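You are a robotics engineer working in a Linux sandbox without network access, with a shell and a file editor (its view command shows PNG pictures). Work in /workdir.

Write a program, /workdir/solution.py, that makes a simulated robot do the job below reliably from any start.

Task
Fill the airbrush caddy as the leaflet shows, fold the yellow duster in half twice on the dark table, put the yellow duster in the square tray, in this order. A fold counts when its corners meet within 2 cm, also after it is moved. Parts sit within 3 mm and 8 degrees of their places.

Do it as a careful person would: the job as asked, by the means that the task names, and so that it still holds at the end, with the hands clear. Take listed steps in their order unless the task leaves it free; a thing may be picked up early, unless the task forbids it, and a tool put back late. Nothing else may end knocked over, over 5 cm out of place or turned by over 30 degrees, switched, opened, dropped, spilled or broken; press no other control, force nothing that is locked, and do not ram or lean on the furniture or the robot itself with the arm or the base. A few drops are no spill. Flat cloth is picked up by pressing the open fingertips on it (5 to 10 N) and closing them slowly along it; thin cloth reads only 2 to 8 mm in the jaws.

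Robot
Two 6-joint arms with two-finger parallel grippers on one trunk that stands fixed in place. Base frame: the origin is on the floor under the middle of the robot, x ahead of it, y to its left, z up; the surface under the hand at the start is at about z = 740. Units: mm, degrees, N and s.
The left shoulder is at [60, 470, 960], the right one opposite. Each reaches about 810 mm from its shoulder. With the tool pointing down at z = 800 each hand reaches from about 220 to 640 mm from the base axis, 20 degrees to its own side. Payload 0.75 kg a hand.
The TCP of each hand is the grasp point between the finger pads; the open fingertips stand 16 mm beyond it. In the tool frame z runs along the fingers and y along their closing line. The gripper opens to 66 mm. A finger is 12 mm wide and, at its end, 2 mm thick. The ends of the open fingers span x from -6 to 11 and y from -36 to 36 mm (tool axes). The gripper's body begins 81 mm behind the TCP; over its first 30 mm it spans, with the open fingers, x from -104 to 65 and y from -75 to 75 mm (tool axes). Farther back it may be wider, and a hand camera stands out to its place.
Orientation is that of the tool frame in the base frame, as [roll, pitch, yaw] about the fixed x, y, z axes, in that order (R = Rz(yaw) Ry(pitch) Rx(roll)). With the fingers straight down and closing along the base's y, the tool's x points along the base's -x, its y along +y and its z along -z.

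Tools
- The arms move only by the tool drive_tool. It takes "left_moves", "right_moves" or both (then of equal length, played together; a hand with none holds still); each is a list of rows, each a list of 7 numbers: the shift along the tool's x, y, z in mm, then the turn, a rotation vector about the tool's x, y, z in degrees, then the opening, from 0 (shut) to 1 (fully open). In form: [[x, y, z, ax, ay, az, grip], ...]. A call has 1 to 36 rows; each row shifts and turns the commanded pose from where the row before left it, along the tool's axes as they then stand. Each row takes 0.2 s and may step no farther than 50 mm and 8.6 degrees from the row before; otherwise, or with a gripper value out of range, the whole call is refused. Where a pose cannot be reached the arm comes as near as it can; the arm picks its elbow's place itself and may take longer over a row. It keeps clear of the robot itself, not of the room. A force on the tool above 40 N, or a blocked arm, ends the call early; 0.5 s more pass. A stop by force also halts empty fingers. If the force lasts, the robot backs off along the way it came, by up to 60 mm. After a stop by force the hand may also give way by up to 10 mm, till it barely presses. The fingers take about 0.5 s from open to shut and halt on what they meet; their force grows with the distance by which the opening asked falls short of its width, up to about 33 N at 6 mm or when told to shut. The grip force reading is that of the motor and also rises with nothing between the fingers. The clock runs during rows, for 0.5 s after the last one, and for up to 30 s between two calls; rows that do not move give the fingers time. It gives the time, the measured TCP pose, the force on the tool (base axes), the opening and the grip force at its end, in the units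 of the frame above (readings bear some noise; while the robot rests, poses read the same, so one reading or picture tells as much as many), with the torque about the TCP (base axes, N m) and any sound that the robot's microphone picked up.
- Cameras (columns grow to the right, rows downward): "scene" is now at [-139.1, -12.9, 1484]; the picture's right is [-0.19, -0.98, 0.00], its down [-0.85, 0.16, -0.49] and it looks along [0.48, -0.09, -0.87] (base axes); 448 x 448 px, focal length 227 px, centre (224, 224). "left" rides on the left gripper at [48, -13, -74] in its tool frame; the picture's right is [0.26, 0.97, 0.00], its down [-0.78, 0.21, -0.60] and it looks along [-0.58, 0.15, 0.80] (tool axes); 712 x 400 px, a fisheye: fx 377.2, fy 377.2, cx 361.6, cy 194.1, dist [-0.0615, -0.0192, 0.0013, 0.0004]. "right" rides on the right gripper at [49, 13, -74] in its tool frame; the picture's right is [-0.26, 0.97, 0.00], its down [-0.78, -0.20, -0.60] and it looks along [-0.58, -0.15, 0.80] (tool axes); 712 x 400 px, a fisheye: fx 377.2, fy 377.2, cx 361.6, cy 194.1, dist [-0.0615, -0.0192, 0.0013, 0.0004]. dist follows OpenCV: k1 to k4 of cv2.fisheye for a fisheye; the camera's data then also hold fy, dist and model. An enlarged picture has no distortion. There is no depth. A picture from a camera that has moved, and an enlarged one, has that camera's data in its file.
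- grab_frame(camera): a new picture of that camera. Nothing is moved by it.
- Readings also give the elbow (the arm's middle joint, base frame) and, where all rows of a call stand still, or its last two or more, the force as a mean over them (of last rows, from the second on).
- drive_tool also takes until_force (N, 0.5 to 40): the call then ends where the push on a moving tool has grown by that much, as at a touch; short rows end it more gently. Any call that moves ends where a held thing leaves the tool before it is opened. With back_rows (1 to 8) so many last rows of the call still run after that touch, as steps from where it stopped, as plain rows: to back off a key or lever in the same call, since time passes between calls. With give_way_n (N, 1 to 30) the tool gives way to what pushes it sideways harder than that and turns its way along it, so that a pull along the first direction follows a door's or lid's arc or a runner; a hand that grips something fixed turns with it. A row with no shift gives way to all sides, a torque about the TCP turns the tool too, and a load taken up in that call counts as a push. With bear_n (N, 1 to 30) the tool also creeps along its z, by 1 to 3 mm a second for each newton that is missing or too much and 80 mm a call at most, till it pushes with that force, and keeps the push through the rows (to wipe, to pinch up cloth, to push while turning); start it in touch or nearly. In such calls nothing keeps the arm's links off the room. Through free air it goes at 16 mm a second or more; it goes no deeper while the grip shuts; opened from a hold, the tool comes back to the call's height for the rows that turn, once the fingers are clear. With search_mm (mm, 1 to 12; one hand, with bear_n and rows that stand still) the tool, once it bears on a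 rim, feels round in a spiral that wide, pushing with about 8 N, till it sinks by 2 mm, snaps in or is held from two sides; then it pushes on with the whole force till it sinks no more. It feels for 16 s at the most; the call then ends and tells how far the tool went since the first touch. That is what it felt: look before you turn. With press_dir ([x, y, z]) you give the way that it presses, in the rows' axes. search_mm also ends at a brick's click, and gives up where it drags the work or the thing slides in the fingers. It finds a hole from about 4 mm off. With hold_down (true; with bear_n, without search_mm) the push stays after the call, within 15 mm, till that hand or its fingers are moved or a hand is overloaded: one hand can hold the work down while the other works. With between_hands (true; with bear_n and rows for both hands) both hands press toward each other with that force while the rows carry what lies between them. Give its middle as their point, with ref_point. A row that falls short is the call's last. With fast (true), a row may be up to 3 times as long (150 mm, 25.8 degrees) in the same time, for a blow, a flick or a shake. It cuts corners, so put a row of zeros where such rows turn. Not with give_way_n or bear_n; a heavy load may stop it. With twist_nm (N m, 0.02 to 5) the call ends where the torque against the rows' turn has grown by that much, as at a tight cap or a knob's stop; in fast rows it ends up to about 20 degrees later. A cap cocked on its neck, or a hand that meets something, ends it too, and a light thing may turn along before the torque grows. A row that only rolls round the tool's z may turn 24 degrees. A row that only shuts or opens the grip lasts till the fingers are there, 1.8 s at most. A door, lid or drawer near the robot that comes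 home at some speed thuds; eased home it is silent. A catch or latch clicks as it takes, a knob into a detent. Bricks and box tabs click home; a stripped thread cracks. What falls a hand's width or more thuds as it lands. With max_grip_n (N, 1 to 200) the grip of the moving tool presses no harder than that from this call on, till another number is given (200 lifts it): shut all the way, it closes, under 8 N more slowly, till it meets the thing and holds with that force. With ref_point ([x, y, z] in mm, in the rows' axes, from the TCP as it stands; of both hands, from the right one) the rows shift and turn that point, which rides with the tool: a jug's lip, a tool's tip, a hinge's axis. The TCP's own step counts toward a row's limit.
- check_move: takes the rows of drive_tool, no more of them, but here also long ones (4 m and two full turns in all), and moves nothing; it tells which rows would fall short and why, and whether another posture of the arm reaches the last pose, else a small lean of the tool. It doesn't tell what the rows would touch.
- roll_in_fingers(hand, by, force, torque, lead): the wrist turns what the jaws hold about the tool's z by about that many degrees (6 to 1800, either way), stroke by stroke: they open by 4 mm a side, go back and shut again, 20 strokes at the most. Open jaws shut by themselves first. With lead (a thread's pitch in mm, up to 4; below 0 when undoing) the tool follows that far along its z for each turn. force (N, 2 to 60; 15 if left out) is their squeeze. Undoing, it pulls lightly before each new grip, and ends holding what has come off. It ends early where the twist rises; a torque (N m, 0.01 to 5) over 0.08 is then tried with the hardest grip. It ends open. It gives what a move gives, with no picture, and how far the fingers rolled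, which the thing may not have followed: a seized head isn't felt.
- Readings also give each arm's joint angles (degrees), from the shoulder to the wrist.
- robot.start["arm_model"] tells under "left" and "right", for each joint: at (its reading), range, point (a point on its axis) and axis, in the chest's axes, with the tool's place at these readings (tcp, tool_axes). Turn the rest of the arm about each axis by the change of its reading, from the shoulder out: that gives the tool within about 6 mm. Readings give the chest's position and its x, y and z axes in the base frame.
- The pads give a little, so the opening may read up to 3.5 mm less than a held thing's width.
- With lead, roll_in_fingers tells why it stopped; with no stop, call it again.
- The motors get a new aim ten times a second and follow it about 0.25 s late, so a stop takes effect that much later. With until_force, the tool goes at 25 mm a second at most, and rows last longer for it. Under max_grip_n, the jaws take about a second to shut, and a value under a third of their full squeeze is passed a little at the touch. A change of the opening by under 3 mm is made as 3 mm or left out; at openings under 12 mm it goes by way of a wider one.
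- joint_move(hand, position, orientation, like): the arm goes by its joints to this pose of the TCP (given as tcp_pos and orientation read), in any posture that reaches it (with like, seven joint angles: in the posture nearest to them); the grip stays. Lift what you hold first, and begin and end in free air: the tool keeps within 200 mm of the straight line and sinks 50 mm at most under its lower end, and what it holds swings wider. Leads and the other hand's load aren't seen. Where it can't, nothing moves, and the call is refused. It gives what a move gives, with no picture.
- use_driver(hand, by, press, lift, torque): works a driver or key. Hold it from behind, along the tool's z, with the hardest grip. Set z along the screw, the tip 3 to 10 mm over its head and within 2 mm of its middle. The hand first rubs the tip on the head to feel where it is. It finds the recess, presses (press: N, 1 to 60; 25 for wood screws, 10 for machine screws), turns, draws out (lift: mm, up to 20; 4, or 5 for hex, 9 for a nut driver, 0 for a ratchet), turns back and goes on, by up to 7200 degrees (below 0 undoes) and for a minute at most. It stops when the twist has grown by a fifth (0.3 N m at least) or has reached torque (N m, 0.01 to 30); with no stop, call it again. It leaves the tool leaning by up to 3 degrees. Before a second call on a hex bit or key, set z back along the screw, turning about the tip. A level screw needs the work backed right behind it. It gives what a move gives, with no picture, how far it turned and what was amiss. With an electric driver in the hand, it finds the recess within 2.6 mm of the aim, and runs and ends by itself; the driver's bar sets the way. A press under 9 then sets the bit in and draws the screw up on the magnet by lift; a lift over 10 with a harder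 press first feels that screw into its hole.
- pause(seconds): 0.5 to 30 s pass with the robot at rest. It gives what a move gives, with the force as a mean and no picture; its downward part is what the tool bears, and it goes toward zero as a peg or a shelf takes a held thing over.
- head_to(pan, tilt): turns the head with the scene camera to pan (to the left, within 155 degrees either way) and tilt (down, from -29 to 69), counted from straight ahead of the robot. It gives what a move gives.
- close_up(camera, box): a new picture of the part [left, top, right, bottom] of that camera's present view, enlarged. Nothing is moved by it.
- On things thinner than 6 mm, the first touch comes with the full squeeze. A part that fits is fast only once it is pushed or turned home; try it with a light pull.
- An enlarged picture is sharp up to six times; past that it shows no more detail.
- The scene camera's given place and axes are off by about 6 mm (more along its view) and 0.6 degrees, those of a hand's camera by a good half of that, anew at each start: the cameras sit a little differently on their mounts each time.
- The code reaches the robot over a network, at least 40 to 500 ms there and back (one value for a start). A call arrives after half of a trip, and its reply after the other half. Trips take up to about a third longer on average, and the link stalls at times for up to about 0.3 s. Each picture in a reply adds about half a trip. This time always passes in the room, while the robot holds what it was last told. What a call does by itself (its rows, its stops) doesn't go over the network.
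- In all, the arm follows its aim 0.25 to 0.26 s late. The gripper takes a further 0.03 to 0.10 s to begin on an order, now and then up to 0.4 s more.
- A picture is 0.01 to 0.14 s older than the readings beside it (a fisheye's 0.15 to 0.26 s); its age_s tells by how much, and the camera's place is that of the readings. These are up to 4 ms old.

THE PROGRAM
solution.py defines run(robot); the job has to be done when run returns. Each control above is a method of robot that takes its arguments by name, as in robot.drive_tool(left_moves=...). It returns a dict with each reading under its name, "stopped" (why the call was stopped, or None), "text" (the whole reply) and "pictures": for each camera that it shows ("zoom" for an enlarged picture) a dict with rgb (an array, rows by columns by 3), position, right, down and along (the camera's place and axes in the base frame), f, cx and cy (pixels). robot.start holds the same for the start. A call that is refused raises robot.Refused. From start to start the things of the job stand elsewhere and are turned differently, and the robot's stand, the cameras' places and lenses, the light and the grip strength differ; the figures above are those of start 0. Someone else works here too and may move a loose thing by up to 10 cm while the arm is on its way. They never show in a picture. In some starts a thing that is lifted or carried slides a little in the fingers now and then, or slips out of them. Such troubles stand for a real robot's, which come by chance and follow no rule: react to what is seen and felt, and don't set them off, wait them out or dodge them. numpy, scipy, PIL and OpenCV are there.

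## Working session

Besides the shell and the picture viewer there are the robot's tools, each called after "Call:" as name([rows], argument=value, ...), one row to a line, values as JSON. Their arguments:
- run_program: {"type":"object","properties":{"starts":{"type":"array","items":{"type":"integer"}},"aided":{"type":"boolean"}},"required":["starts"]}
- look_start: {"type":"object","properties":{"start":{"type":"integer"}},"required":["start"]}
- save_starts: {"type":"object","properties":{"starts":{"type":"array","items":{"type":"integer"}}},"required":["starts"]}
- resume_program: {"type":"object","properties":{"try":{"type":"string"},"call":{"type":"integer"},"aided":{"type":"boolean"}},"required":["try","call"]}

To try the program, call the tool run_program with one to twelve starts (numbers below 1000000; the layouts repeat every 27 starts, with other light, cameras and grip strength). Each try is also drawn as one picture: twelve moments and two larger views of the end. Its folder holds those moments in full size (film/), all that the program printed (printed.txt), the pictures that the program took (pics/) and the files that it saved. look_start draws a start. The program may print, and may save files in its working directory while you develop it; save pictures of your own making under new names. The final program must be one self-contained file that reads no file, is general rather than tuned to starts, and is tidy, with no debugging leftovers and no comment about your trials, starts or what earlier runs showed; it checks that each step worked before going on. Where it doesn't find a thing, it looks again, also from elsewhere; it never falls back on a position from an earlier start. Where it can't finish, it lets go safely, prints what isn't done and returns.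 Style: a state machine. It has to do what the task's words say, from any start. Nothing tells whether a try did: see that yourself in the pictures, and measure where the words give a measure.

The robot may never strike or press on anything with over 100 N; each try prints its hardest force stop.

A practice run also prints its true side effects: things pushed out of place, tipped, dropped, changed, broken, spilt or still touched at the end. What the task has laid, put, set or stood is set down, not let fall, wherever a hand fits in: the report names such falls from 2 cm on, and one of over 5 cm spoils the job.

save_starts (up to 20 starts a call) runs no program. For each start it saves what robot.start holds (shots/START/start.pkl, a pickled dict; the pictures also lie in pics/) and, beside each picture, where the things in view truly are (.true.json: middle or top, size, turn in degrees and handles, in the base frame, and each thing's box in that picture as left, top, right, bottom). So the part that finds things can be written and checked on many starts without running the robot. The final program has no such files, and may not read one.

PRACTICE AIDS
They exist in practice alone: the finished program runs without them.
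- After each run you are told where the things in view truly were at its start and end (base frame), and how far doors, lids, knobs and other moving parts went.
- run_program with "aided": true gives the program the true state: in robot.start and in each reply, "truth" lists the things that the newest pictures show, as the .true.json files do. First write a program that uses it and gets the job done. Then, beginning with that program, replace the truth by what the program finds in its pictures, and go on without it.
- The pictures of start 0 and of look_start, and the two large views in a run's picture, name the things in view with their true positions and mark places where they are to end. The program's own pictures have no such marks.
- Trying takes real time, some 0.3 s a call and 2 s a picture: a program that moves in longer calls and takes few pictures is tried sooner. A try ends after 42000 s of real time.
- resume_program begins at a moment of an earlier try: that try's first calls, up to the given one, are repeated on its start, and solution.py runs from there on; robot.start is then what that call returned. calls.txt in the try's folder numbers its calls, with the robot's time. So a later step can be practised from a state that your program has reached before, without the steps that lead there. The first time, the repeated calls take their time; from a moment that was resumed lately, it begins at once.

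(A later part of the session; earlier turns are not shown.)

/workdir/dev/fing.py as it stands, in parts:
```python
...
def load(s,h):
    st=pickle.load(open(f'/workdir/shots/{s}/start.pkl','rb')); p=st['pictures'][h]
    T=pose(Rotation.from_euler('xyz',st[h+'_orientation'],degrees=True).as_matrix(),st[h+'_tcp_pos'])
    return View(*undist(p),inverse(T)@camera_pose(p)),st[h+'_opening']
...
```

```bash
cd /workdir; grep -h -E "WALL|CRASH" runs/018_start{39,36,53}/notes.txt | cut -c1-300; grep -c -E "CRASH" runs/018_*/notes.txt; cat > dev/an6.py <<'E'
import pickle,glob,numpy as np,sys
np.set_printoptions(linewidth=220,suppress=True,precision=0)
def recs(p):
    out=[]
    with open(p,'rb') as f:
        while True:
            try: out.append(pickle.load(f))
            except EOFError: return out
R=[]
for p in sorted(glob.glob('/workdir/runs/018_*/et.pkl')):
    for i,r in enumerate(recs(p)):
        r['run']=p.split('start')[-1].split('/')[0]; r['i']=i; R.append(r)
if __name__=='__main__':
  tag=sys.argv[1]
  rows=[]
  for r in R:
    if r['tag']!=tag: continue
    for h in (0,1):
        g=r['groups'][h]; a=r['ahead']; o=r['out'][h]
        s=''
        for k in g:
            d=r['held'][k]-r['at'][h]; e=r['after'][k]-r['let'][h]; b=r['before'][k]-r['edges'][h]
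            s+=f" |b {b@a:3.0f} {b@o:3.0f} {r['before'][k][2]-741:2.0f} H {d@a:4.0f} {d@o:3.0f} {d[2]:4.0f} A {e@a:3.0f} {e@o:3.0f} {r['after'][k][2]-741:2.0f}"
        rows.append((r['opening'],r['tilt'],f"{r['run']:>3}.{r['i']:<2}{'LR'[h]} o{r['opening']} t{r['tilt']:2d}/{r['last_tilt']:2d} s{r['share']:.1f} f{r['force']:.1f} sn{r['snap']:2d} l{r['attitudes'][h][0]:3.0f} i{r['inset'][h]} j{r['jaws'][h]:4.1f} r{r['rtilt']:3d} st{r['stroke']:2d}/{r['release']}"+s))
  for x in sorted(rows): print(x[2])
E
cd dev; python an6.py one
```

```text
[0 0s] WALL start 18:37:25
[82 161s] WALL cloth 18:47:59
[235 403s] CRASH "solution.py", line 2383, in <lambda>
[272 457s] WALL tested 19:18:45
[279 471s] WALL half 19:19:48
[279 471s] CRASH Traceback (most recent call last):
[0 0s] WALL start 18:36:45
[142 300s] WALL cloth 18:55:12
[282 539s] WALL tested 19:17:43
[289 554s] WALL half 19:19:54
[379 723s] WALL end 19:40:42
[0 0s] WALL start 18:37:24
[65 153s] WALL cloth 18:47:08
[194 361s] WALL tested 19:09:55
[201 375s] WALL half 19:12:06
[283 510s] WALL end 19:29:45
runs/018_start107/notes.txt:0
runs/018_start117/notes.txt:0
runs/018_start120/notes.txt:0
runs/018_start134/notes.txt:1
runs/018_start36/notes.txt:0
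runs/018_start39/notes.txt:2
runs/018_start53/notes.txt:0
runs/018_start63/notes.txt:0
runs/018_start66/notes.txt:1
runs/018_start80/notes.txt:1
runs/018_start90/notes.txt:0
runs/018_start93/notes.txt:0
 66.5 L o24 t 0/ 0 s0.0 f2.0 sn 0 l 20 i20 j 0.0 r-25 st 0/20 |b   0  20  1 H   -5  21  -23 A  22   9  1
 66.5 R o24 t 0/ 0 s0.0 f2.0 sn 0 l-20 i12 j 0.0 r-25 st 0/20 |b   0  12 56 H   -5  19  -24 A -12  10  0
 36.0 L o24 t 6/ 6 s1.0 f3.5 sn 0 l  8 i20 j 0.0 r  0 st12/12 |b   0  20  0 H   17  17  -11 A  22   7  0
 36.0 R o24 t 6/ 6 s1.0 f3.5 sn 0 l-36 i12 j 0.8 r  0 st12/12 |b   0  12  0 H    2   8   -1 A   4  13 10
 39.0 L o24 t 6/ 6 s1.0 f1.0 sn13 l 16 i12 j 1.6 r-25 st20/20 |b  -0  12  0 H    3   9    0 A  16  10  2
 39.0 R o24 t 6/ 6 s1.0 f1.0 sn13 l-16 i12 j 1.1 r-25 st20/20 |b  -0  12  0 H    1   9   -0 A  11  12  9
 53.5 L o24 t 6/ 6 s0.5 f2.0 sn13 l 32 i12 j 0.0 r-25 st 0/12 |b  -0  12  0 H   -1  16  -25 A   4   8  0
 53.5 R o24 t 6/ 6 s0.5 f2.0 sn13 l -8 i12 j 2.2 r-25 st 0/12 |b  -0  12  1 H    2   9    0 A  30   9  0
117.1 L o24 t 6/ 4 s1.4 f3.5 sn13 l 36 i12 j 1.8 r 20 st 0/12 |b   0  12 12 H    2  15   10 A  21  16  6
117.1 R o24 t 6/ 4 s1.4 f3.5 sn13 l -8 i20 j 1.8 r 20 st 0/12 |b   0  20  0 H    0  19    2 A  22  16  2
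117.3 L o24 t 6/ 6 s1.0 f1.0 sn13 l 20 i20 j 1.8 r 20 st20/12 |b   0  20  8 H    1  21   11 A  16  20  9
117.3 R o24 t 6/ 6 s1.0 f1.0 sn13 l-20 i12 j 1.8 r 20 st20/12 |b   0  12 11 H    1  12   13 A  22   8  8
120.2 L o24 t 6/ 6 s0.5 f1.0 sn13 l  8 i12 j 3.2 r  0 st20/12 |b   0  12 12 H    4   6   12 A  22  11 17
120.2 R o24 t 6/ 6 s0.5 f1.0 sn13 l-36 i20 j 0.3 r  0 st20/12 |b   0  20  0 H    5  20  -25 A  37  -0  0
134.2 L o24 t 6/ 6 s1.0 f1.0 sn13 l 36 i20 j 1.9 r-25 st20/20 |b   0  20  0 H    4  19    4 A  21  23  0
134.2 R o24 t 6/ 6 s1.0 f1.0 sn13 l -8 i12 j 1.7 r-25 st20/20 |b  -0  12  1 H   -0   8    8 A  21   3 11
 36.2 L o24 t12/12 s1.0 f3.5 sn13 l  8 i12 j 0.0 r 20 st 0/20 |b   0  12  0 H   15  11  -19 A  43   2  0
 36.2 R o24 t12/12 s1.0 f3.5 sn13 l-36 i20 j 0.0 r 20 st 0/20 |b   0  20 57 H   29  31  -10 A  45  18 11
 66.0 L o24 t12/12 s1.4 f2.0 sn13 l 20 i12 j 0.0 r  0 st20/20 |b   0  12  0 H   18  12  -18 A   7  11  0
 66.0 R o24 t12/12 s1.4 f2.0 sn13 l-28 i20 j 0.0 r  0 st20/20 |b   0  20  0 H   23  16  -23 A   7  17  0
 66.2 L o24 t12/ 4 s1.0 f3.5 sn13 l 16 i20 j 0.0 r-25 st12/12 |b   0  20  0 H   21  10  -20 A  31   5  0
 66.2 R o24 t12/ 4 s1.0 f3.5 sn13 l-12 i12 j 0.8 r-25 st12/12 |b   0  12  1 H    3   6    9 A  18  14  9
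 90.0 L o24 t12/12 s1.0 f1.0 sn13 l 16 i12 j 1.1 r 20 st12/20 |b   0  12  0 H   -1  10    3 A   4  27  6
 90.0 R o24 t12/12 s1.0 f1.0 sn13 l-36 i12 j 0.0 r 20 st12/20 |b   0  12  0 H   28 -13  -24 A  23 -11  0
 93.2 L o24 t12/ 4 s1.0 f3.5 sn 0 l 32 i12 j 0.0 r  0 st20/20 |b   0  12  0 H   14  12  -17 A  20  -2  1
 93.2 R o24 t12/ 4 s1.0 f3.5 sn 0 l -8 i20 j 2.0 r  0 st20/20 |b   0  20 10 H   -1  12    9 A  11  20  9
 93.5 L o24 t12/12 s0.5 f1.0 sn13 l 32 i20 j 1.6 r-25 st12/12 |b   0  20  0 H    6  19    9 A  27  16  0
 93.5 R o24 t12/12 s0.5 f1.0 sn13 l-12 i12 j 2.7 r-25 st12/12 |b   0  12 11 H    1   9   11 A  32   8 10
107.1 L o24 t12/12 s1.0 f3.5 sn13 l 20 i12 j 0.0 r-25 st 0/20 |b   0  12  0 H   12   4  -18 A   3   5  0
107.1 R o24 t12/12 s1.0 f3.5 sn13 l-36 i20 j 0.0 r-25 st 0/20 |b  -0  20  0 H   -1  19  -20 A  -3  17  0
107.2 L o24 t12/ 4 s1.0 f1.0 sn 0 l 20 i20 j 0.0 r  0 st 0/20 |b   0  20  0 H   15  11  -15 A  18   8  0
107.2 R o24 t12/ 4 s1.0 f1.0 sn 0 l-20 i12 j 0.9 r  0 st 0/20 |b   0  12  0 H    0  10    3 A  10  18  7
107.4 L o24 t12/12 s1.0 f2.0 sn 0 l  8 i20 j 0.0 r-25 st20/20 |b   0  20  0 H   11  15  -13 A  11   1  0
107.4 R o24 t12/12 s1.0 f2.0 sn 0 l-20 i20 j 0.0 r-25 st20/20 |b  -0  20  5 H   11  20  -12 A   0  29  6
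117.0 L o24 t12/12 s0.5 f1.0 sn 0 l 16 i20 j 1.8 r 20 st 0/20 |b   0  20  0 H    8  17   -2 A  17  18 12
117.0 R o24 t12/12 s0.5 f1.0 sn 0 l -8 i20 j 0.0 r 20 st 0/20 |b   0  20  0 H    4  13  -15 A  14  17  0
134.3 L o24 t12/12 s1.0 f1.0 sn13 l  8 i20 j 2.3 r 20 st20/12 |b   0  20  0 H    1  18   -0 A  28  18  0
134.3 R o24 t12/12 s1.0 f1.0 sn13 l-36 i20 j 1.7 r 20 st20/12 |b  -0  20 11 H    0  15    6 A  22  14  2
117.4 L o24 t20/20 s1.0 f3.5 sn 0 l 16 i12 j 1.8 r 20 st20/12 |b   0  12  9 H    3  11    5 A  19   8  4
117.4 R o24 t20/20 s1.0 f3.5 sn 0 l-12 i12 j 1.8 r 20 st20/12 |b   0  12  8 H    1  11    5 A  18   8  9
134.1 L o24 t20/20 s1.0 f2.0 sn 0 l 20 i20 j 1.5 r-25 st20/20 |b   0  20  0 H   -0  14   -4 A  20  19  0
134.1 R o24 t20/20 s1.0 f2.0 sn 0 l-12 i20 j 0.0 r-25 st20/20 |b  -0  20  0 H   15  18  -19 A  38   9  1
 90.2 L o24 t30/30 s1.0 f3.5 sn13 l  8 i20 j 1.6 r-25 st12/12 |b   0  20  7 H    4  21    3 A   6  32 12
 90.2 R o24 t30/30 s1.0 f3.5 sn13 l -8 i12 j 0.0 r-25 st12/12 |b  -0  12  0 H   15 -10  -20 A  25 -16  0
 80.2 L o32 t 0/ 0 s0.0 f1.0 sn13 l 32 i20 j 2.0 r  0 st20/12 |b  -0  20  0 H    5  17   -3 A  32  15  1
 80.2 R o32 t 0/ 0 s0.0 f1.0 sn13 l-20 i20 j 2.8 r  0 st20/12 |b  -0  20  4 H    1  18    2 A  21  21  4
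120.1 L o32 t 0/ 0 s1.0 f2.0 sn13 l  8 i12 j 3.2 r-25 st12/12 |b   0  12  8 H    3  -0   12 A  29   1 12
120.1 R o32 t 0/ 0 s1.0 f2.0 sn13 l -8 i12 j 2.6 r-25 st12/12 |b   0  12  2 H    1  12    7 A  29   8  0
 63.0 L o32 t 6/ 6 s0.5 f3.5 sn13 l 20 i20 j 0.0 r  0 st12/12 |b   0  20  0 H   11   9  -17 A  24   7  0
 63.0 R o32 t 6/ 6 s0.5 f3.5 sn13 l-20 i20 j 0.6 r  0 st12/12 |b   0  20  0 H   -0  10    8 A   9  16 18
 90.5 L o32 t 6/ 6 s1.4 f2.0 sn 0 l  8 i12 j 1.8 r-25 st20/12 |b   0  12  5 H   -0  12   13 A  14   9  6
 90.5 R o32 t 6/ 6 s1.4 f2.0 sn 0 l-20 i12 j 2.2 r-25 st20/12 |b  -0  12  1 H    0  13    0 A  15  12  1
 93.0 L o32 t 6/ 6 s1.0 f3.5 sn13 l  8 i12 j 0.0 r  0 st12/12 |b   0  12  0 H   23  -5  -13 A  20   2  0
 93.0 R o32 t 6/ 6 s1.0 f3.5 sn13 l-36 i20 j 0.8 r  0 st12/12 |b   0  20  0 H   -1   9    7 A   9  21  9
 63.2 L o32 t10/ 4 s1.0 f2.0 sn13 l 20 i12 j 1.6 r 20 st 0/12 |b   0  12  3 H    2  10   11 A  24   4  5
 63.2 R o32 t10/ 4 s1.0 f2.0 sn13 l-36 i12 j 3.2 r 20 st 0/12 |b   0  12 15 H   -0   7    7 A   7   8 58
 63.1 L o32 t12/12 s0.5 f1.0 sn 0 l 36 i20 j 0.0 r 20 st 0/12 |b   0  20  0 H   -3   4    0 A  30  -3  3
 63.1 R o32 t12/12 s0.5 f1.0 sn 0 l-16 i20 j 2.6 r 20 st 0/12 |b   0  20 18 H    0  12    4 A  11  18 15
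 66.1 L o32 t12/12 s1.0 f3.5 sn13 l 32 i20 j 1.3 r  0 st20/12 |b   0  20  0 H    0  20   -4 A  10  20  0
 66.1 R o32 t12/12 s1.0 f3.5 sn13 l -8 i12 j 0.9 r  0 st20/12 |b   0  12  0 H    3  12    1 A   9   7  1
 80.1 L o32 t12/12 s1.4 f3.5 sn13 l  8 i20 j 0.0 r  0 st 0/12 |b  -0  20  2 H   31   0  -16 A  10   7  0
 80.1 R o32 t12/12 s1.4 f3.5 sn13 l-20 i12 j 0.0 r  0 st 0/12 |b  -0  12  0 H    0  12    2 A  -3  15  4
 93.3 L o32 t12/12 s1.0 f1.0 sn 0 l 12 i20 j 2.0 r-25 st12/20 |b   0  20  1 H    8  18   -4 A  14  16  0
 93.3 R o32 t12/12 s1.0 f1.0 sn 0 l -8 i20 j 2.0 r-25 st12/20 |b   0  20  9 H    0  19   12 A  12  19 10
107.0 L o32 t12/12 s1.4 f3.5 sn 0 l 20 i20 j 0.2 r  0 st 0/12 |b   0  20  0 H   18  16  -15 A   4  18  0
107.0 R o32 t12/12 s1.4 f3.5 sn 0 l-20 i12 j 0.0 r  0 st 0/12 |b   0  12  0 H   20   8  -16 A   6  10  0
120.3 L o32 t12/ 4 s1.4 f1.0 sn 0 l 16 i12 j 2.6 r-25 st20/20 |b   0  12 17 H    5  17   10 A  18  12  0
120.3 R o32 t12/ 4 s1.4 f1.0 sn 0 l -8 i12 j 2.0 r-25 st20/20 |b   0  12  0 H   -3  10  -17 A  -2   9  3
 63.4 L o32 t20/ 4 s1.0 f2.0 sn13 l 16 i20 j 2.8 r 20 st 0/20 |b   0  20  5 H    5  22   12 A  23  20 12
 63.4 R o32 t20/ 4 s1.0 f2.0 sn13 l-12 i20 j 0.0 r 20 st 0/20 |b   0  20 16 H   11  11   -4 A  23  -9 15
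 80.5 L o32 t20/ 4 s1.0 f1.0 sn13 l  8 i12 j 2.5 r-25 st 0/20 |b  -0  12  0 H    3  12    1 A  21  14  0
 80.5 R o32 t20/ 4 s1.0 f1.0 sn13 l -4 i12 j 2.0 r-25 st 0/20 |b  -0  12  0 H    1  11    1 A  19  10  0
107.3 L o32 t20/20 s1.4 f1.0 sn13 l 20 i12 j 0.0 r-25 st20/20 |b   0  12  0 H   28   3  -19 A  13  -5  0
107.3 R o32 t20/20 s1.4 f1.0 sn13 l -4 i20 j 0.0 r-25 st20/20 |b  -0  20  7 H   21  23  -12 A  -1  28  5
 39.7 L o36 t 4/ 4 s1.0 f2.0 sn13 l 24 i18 j 2.5 r  0 st12/20 |b  -0  18  0 H    6  17   -0 A  32  13  1
 39.7 R o36 t 4/ 4 s1.0 f2.0 sn13 l-12 i18 j 3.1 r  0 st12/20 |b  -0  18  0 H   -5   7  -24 A   6  10  0
 66.7 L o36 t 8/ 8 s1.0 f2.0 sn 0 l 24 i18 j 2.3 r  4 st20/20 |b   0  18  3 H   -5  19  -18 A -17  19  2
 66.7 R o36 t 8/ 8 s1.0 f2.0 sn 0 l-12 i18 j 0.0 r  4 st20/20 |b   0  18  0 H   -6  15  -23 A -43  13  0
120.7 L o36 t 8/ 8 s1.0 f2.0 sn 0 l 24 i18 j 2.6 r-25 st20/20 |b   0  18  0 H    8  21  -21 A  13  22  0
120.7 R o36 t 8/ 8 s1.0 f2.0 sn 0 l-12 i18 j 2.6 r-25 st20/20 |b   0  18  5 H   -2  16  -18 A  -4   9  2
 39.1 L o44 t 0/ 0 s0.0 f3.5 sn13 l 16 i20 j 1.9 r-25 st12/20 |b  -0  20  2 H    4  18    3 A  48  13  1
 39.1 R o44 t 0/ 0 s0.0 f3.5 sn13 l -8 i20 j 2.9 r-25 st12/20 |b  -0  20  9 H    1  16   -0 A  22  17  0
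 39.3 L o44 t 0/ 0 s1.0 f3.5 sn13 l 12 i20 j 2.5 r-25 st20/20 |b  -0  20  0 H    4  17    2 A  30   7  3
 39.3 R o44 t 0/ 0 s1.0 f3.5 sn13 l -8 i12 j 1.9 r-25 st20/20 |b  -0  12 48 H   62  19  -19 A  55  18  0
 66.3 L o44 t 0/ 0 s1.0 f1.0 sn 0 l 12 i20 j 2.9 r  0 st12/12 |b   0  20  0 H    2  23   -0 A  22  13  1
 66.3 R o44 t 0/ 0 s1.0 f1.0 sn 0 l -8 i20 j 2.5 r  0 st12/12 |b   0  20  9 H   12  19    4 A  26  18  0
 80.4 L o44 t 0/ 0 s1.4 f3.5 sn 0 l  8 i20 j 2.0 r 20 st20/20 |b   0  20  1 H    5  18   11 A  25  19  0
 80.4 R o44 t 0/ 0 s1.4 f3.5 sn 0 l-36 i20 j 3.0 r 20 st20/20 |b  -0  20  1 H    1  19   -3 A  27  16  0
134.0 L o44 t 0/ 0 s1.4 f2.0 sn13 l  8 i12 j 2.7 r  0 st12/12 |b  -0  12  0 H    2   9    1 A  20  11  0
134.0 R o44 t 0/ 0 s1.4 f2.0 sn13 l -8 i12 j 2.5 r  0 st12/12 |b  -0  12  0 H    9   4   -6 A  25   5  0
 36.5 L o44 t 3/ 3 s1.0 f3.5 sn13 l 36 i20 j 1.9 r 20 st12/20 |b   0  20 -22 H   25  13  -24 A  51  15  3
 36.5 R o44 t 3/ 3 s1.0 f3.5 sn13 l -8 i20 j 4.4 r 20 st12/20 |b   0  20 11 H    6  16   11 A  35   9  7
 39.4 L o44 t 3/ 3 s1.0 f3.5 sn 0 l 36 i20 j 2.5 r-25 st 0/12 |b  -0  20  4 H    7  18    4 A  35   9  0
 39.4 R o44 t 3/ 3 s1.0 f3.5 sn 0 l -8 i12 j 6.8 r-25 st 0/12 |b  -0  12  0 H    3  11   -4 A   3  15 52
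 39.2 L o44 t 6/ 4 s1.0 f1.0 sn 0 l 28 i12 j 2.1 r  4 st 0/12 |b  -0  12  1 H    5  10    0 A  37  -1  0
 39.2 R o44 t 6/ 4 s1.0 f1.0 sn 0 l-36 i20 j 4.0 r  4 st 0/12 |b  -0  20  0 H   -0  16   -2 A  -6  15 48
 39.6 L o44 t 8/ 8 s1.0 f2.0 sn13 l 24 i18 j 0.0 r  0 st12/20 |b  -0  18 49 H   49  14  -19 A  48  12  0
 39.6 R o44 t 8/ 8 s1.0 f2.0 sn13 l-12 i18 j 3.1 r  0 st12/20 |b  -0  18 18 H    3  16    0 A  27  11  0
 66.6 L o44 t 8/ 8 s1.0 f2.0 sn13 l 24 i18 j 2.1 r  4 st 0/12 |b   0  18  1 H  -10  15  -20 A   1  23  3
 66.6 R o44 t 8/ 8 s1.0 f2.0 sn13 l-12 i18 j 2.1 r  4 st 0/12 |b   0  18  0 H   -3  15  -23 A -17  14  0
120.6 L o44 t 8/ 8 s1.0 f2.0 sn13 l 24 i18 j 2.6 r  0 st 0/20 |b   0  18  1 H    4  18   -2 A   9  18  0
120.6 R o44 t 8/ 8 s1.0 f2.0 sn13 l-12 i18 j 2.9 r  0 st 0/20 |b   0  18  0 H    3  14  -18 A  11  11  5
 36.3 L o44 t12/ 4 s1.4 f1.0 sn13 l 16 i12 j 2.1 r  0 st12/20 |b   0  12  0 H    1  11    2 A  17   3  1
 36.3 R o44 t12/ 4 s1.4 f1.0 sn13 l-16 i20 j 2.7 r  0 st12/20 |b   0  20 11 H    5  16   13 A  24  18 11
 93.1 L o44 t12/12 s1.0 f3.5 sn13 l 16 i20 j 2.0 r  4 st20/20 |b   0  20  0 H    7  17   -0 A  16  15  0
 93.1 R o44 t12/12 s1.0 f3.5 sn13 l -8 i12 j 1.6 r  4 st20/20 |b   0  12  9 H    1  13   10 A   8  15 10
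107.5 L o44 t12/12 s1.0 f2.0 sn13 l 20 i12 j 0.9 r-25 st20/20 |b  -0  12  0 H    3  11   -1 A  15  -2  2
107.5 R o44 t12/12 s1.0 f2.0 sn13 l-20 i20 j 2.0 r-25 st20/20 |b  -0  20  6 H    4  18    9 A  14  28  5
117.5 L o44 t12/12 s1.0 f2.0 sn13 l 20 i12 j 1.8 r-25 st 0/12 |b   0  12  4 H    3  16   10 A  19   9  5
117.5 R o44 t12/12 s1.0 f2.0 sn13 l-36 i12 j 1.8 r-25 st 0/12 |b   0  12  9 H    3   6   17 A  23  13 12
120.4 L o44 t12/12 s1.0 f2.0 sn 0 l 16 i12 j 2.3 r-25 st 0/12 |b   0  12  0 H    2  12   -0 A  25   8  0
120.4 R o44 t12/12 s1.0 f2.0 sn 0 l-16 i12 j 2.0 r-25 st 0/12 |b   0  12  3 H    4  11  -17 A  -3   9  5
120.5 L o44 t12/ 4 s1.0 f3.5 sn 0 l 32 i12 j 2.3 r  0 st12/20 |b   0  12  0 H    4  13   -1 A  18  14  1
120.5 R o44 t12/ 4 s1.0 f3.5 sn 0 l-32 i20 j 1.7 r  0 st12/20 |b   0  20  5 H   39  20  -23 A  39   9  0
 53.2 L o44 t20/20 s1.4 f2.0 sn 0 l 20 i20 j 2.2 r  0 st12/20 |b  -0  20  0 H    0  17   -1 A  24  15  1
 53.2 R o44 t20/20 s1.4 f2.0 sn 0 l -8 i20 j 2.2 r  0 st12/20 |b  -0  20  1 H    3  13   -1 A   9  12  0
 53.3 L o44 t20/ 4 s1.0 f2.0 sn13 l 20 i20 j 7.7 r  0 st 0/20 |b  -0  20  1 H   -0  19   -0 A  12  17  0
 53.3 R o44 t20/ 4 s1.0 f2.0 sn13 l-32 i12 j 2.6 r  0 st 0/20 |b  -0  12  0 H    3  14   -1 A  12  13  1
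 53.4 L o44 t20/20 s0.5 f1.0 sn13 l 36 i20 j 0.0 r-25 st12/12 |b  -0  20  0 H    5  16  -24 A   5  11  0
 53.4 R o44 t20/20 s0.5 f1.0 sn13 l -4 i12 j 2.2 r-25 st12/12 |b  -0  12  1 H    2   9   -0 A  24  10  1
 80.0 L o44 t30/30 s1.0 f1.0 sn13 l  8 i20 j 0.0 r-25 st12/12 |b  -0  20  0 H   28  14  -10 A  14  21  2
 80.0 R o44 t30/30 s1.0 f1.0 sn13 l-12 i12 j 1.0 r-25 st12/12 |b  -0  12  0 H   30   9  -23 A  10   8  0
 90.3 L o44 t30/30 s1.0 f1.0 sn 0 l  8 i12 j 1.6 r  0 st12/20 |b   0  12 12 H    3  13   10 A  15  11  7
 90.3 R o44 t30/30 s1.0 f1.0 sn 0 l -8 i12 j 2.2 r  0 st12/20 |b  -0  12  0 H   -1   8   -1 A  14   7  1
 39.8 L o50 t 8/ 8 s1.0 f2.0 sn 0 l 24 i18 j 2.2 r  4 st 0/20 |b  -0  18  1 H    4  13   -0 A  22   8  0
 39.8 R o50 t 8/ 8 s1.0 f2.0 sn 0 l-12 i18 j 3.8 r  4 st 0/20 |b  -0  18  0 H  -13  10  -23 A -27   6  0
 66.8 L o50 t 8/ 8 s1.0 f2.0 sn 0 l 28 i18 j 2.1 r  0 st20/20 |b   0  18  2 H   -3  17  -19 A -25  21  0
 66.8 R o50 t 8/ 8 s1.0 f2.0 sn 0 l-12 i18 j 0.0 r  0 st20/20 |b   0  18  0 H   -5  17  -22 A -71   3  0
120.8 L o50 t 8/ 8 s1.0 f2.0 sn 0 l 24 i18 j 2.0 r  0 st 0/20 |b   0  18  0 H    2  13  -21 A  12  15  0
120.8 R o50 t 8/ 8 s1.0 f2.0 sn 0 l-12 i18 j 2.0 r  0 st 0/20 |b   0  18  2 H    1  15  -14 A   5  16  2
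 36.1 L o56 t 0/ 0 s1.0 f3.5 sn13 l 36 i12 j 2.9 r  0 st12/12 |b   0  12  0 H    1  11   -2 A  38   3  0
 36.1 R o56 t 0/ 0 s1.0 f3.5 sn13 l-20 i12 j 7.8 r  0 st12/12 |b   0  12 10 H    1   2    7 A  19   2 57
 36.4 L o56 t 0/ 0 s1.0 f2.0 sn 0 l 12 i20 j 2.5 r-25 st 0/20 |b   0  20  1 H    1  18    0 A  46   9  0
 36.4 R o56 t 0/ 0 s1.0 f2.0 sn 0 l -8 i12 j 4.4 r-25 st 0/20 |b   0  12 11 H    4  11   14 A  25  13  9
 53.0 L o56 t 0/ 0 s1.0 f1.0 sn 0 l 28 i20 j 2.4 r 20 st20/12 |b  -0  20  0 H    0  17   -0 A   3  19  0
 53.0 R o56 t 0/ 0 s1.0 f1.0 sn 0 l-32 i12 j 2.6 r 20 st20/12 |b  -0  12  0 H    3   7   -3 A  23  12  1
 93.4 L o56 t 0/ 0 s1.0 f3.5 sn13 l 16 i20 j 3.1 r  0 st12/20 |b   0  20  0 H    5  18   10 A  26  17  0
 93.4 R o56 t 0/ 0 s1.0 f3.5 sn13 l -8 i12 j 2.7 r  0 st12/20 |b   0  12 10 H    0   1   16 A  26   6 11
 39.5 L o56 t 6/ 4 s0.5 f1.0 sn13 l  8 i12 j 2.5 r  0 st20/12 |b  -0  12  0 H    5  14    3 A  22  12 49
 39.5 R o56 t 6/ 4 s0.5 f1.0 sn13 l -8 i12 j 1.8 r  0 st20/12 |b  -0  12 52 H   13  10   -4 A  17   3 18
 80.3 L o56 t 6/ 6 s1.4 f3.5 sn 0 l 20 i20 j 2.2 r-25 st20/20 |b  -0  20  1 H    4  15    1 A  20  14  1
 80.3 R o56 t 6/ 6 s1.4 f3.5 sn 0 l-20 i12 j 2.0 r-25 st20/20 |b  -0  12  4 H    0  15    1 A  16  13  1
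134.4 L o56 t 6/ 4 s0.0 f3.5 sn13 l 36 i20 j 2.9 r 20 st 0/20 |b   0  20  0 H    4   9    9 A  20  10  7
134.4 R o56 t 6/ 4 s0.0 f3.5 sn13 l -8 i12 j 2.3 r 20 st 0/20 |b   0  12  2 H    0  13    3 A  32  11  3
 63.3 L o56 t12/12 s1.0 f1.0 sn13 l 12 i20 j 2.4 r 20 st 0/12 |b   0  20  5 H    4  14    9 A  28   3  5
 63.3 R o56 t12/12 s1.0 f1.0 sn13 l -8 i12 j 2.4 r 20 st 0/12 |b   0  12 58 H   25  12   -6 A  39  10 16
 63.5 L o56 t12/12 s1.0 f2.0 sn13 l 36 i12 j 2.8 r  0 st 0/12 |b   0  12 12 H    4  11   10 A  25  20 11
 63.5 R o56 t12/12 s1.0 f2.0 sn13 l-16 i20 j 2.0 r  0 st 0/12 |b   0  20 15 H   16  14   -1 A  17 -15 17
 66.4 L o56 t12/12 s1.4 f1.0 sn 0 l  8 i20 j 2.1 r  4 st 0/12 |b   0  20  1 H    4  19   10 A  24  17  1
 66.4 R o56 t12/12 s1.4 f1.0 sn 0 l-32 i20 j 3.6 r  4 st 0/12 |b   0  20  0 H    4  24    1 A  -5  17 56
 90.1 L o56 t12/12 s1.0 f3.5 sn 0 l 20 i20 j 1.8 r  0 st12/12 |b   0  20  6 H    2  16   11 A  10  24  7
 90.1 R o56 t12/12 s1.0 f3.5 sn 0 l -8 i20 j 0.0 r  0 st12/12 |b  -0  20  0 H   48  -2  -17 A  21   1  0
 90.4 L o56 t12/12 s1.0 f3.5 sn13 l 20 i12 j 1.6 r  0 st 0/12 |b   0  12  7 H    0   9    9 A  10   5  5
 90.4 R o56 t12/12 s1.0 f3.5 sn13 l -8 i12 j 2.7 r  0 st 0/12 |b  -0  12  1 H    1   9    1 A  12   9  1
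117.2 L o56 t12/12 s1.0 f1.0 sn13 l  8 i20 j 1.8 r-25 st 0/12 |b   0  20  6 H    3  18   14 A  15  18  8
117.2 R o56 t12/12 s1.0 f1.0 sn13 l-36 i20 j 1.8 r-25 st 0/12 |b   0  20  2 H    0  14    4 A   9  18 11
120.0 L o56 t12/ 4 s1.0 f1.0 sn 0 l 16 i12 j 2.3 r-25 st 0/12 |b   0  12  0 H    3   9    2 A  28   6  8
120.0 R o56 t12/ 4 s1.0 f1.0 sn 0 l-32 i20 j 2.3 r-25 st 0/12 |b   0  20  0 H   -1  13   -1 A  35  16  2
134.5 L o56 t12/12 s1.0 f3.5 sn 0 l 36 i12 j 2.7 r  0 st20/12 |b  -0  12  7 H    5  -1   15 A  36   2  8
134.5 R o56 t12/12 s1.0 f3.5 sn 0 l-36 i20 j 3.2 r  0 st20/12 |b   0  20  3 H   10  18  -11 A  33  21  2
 53.1 L o56 t20/20 s1.0 f3.5 sn13 l 20 i12 j 2.6 r 20 st 0/20 |b  -0  12  0 H   51   7  -16 A  55   4  0
 53.1 R o56 t20/20 s1.0 f3.5 sn13 l -4 i12 j 2.1 r 20 st 0/20 |b  -0  12  1 H    2   6   -0 A  13  10  1
```

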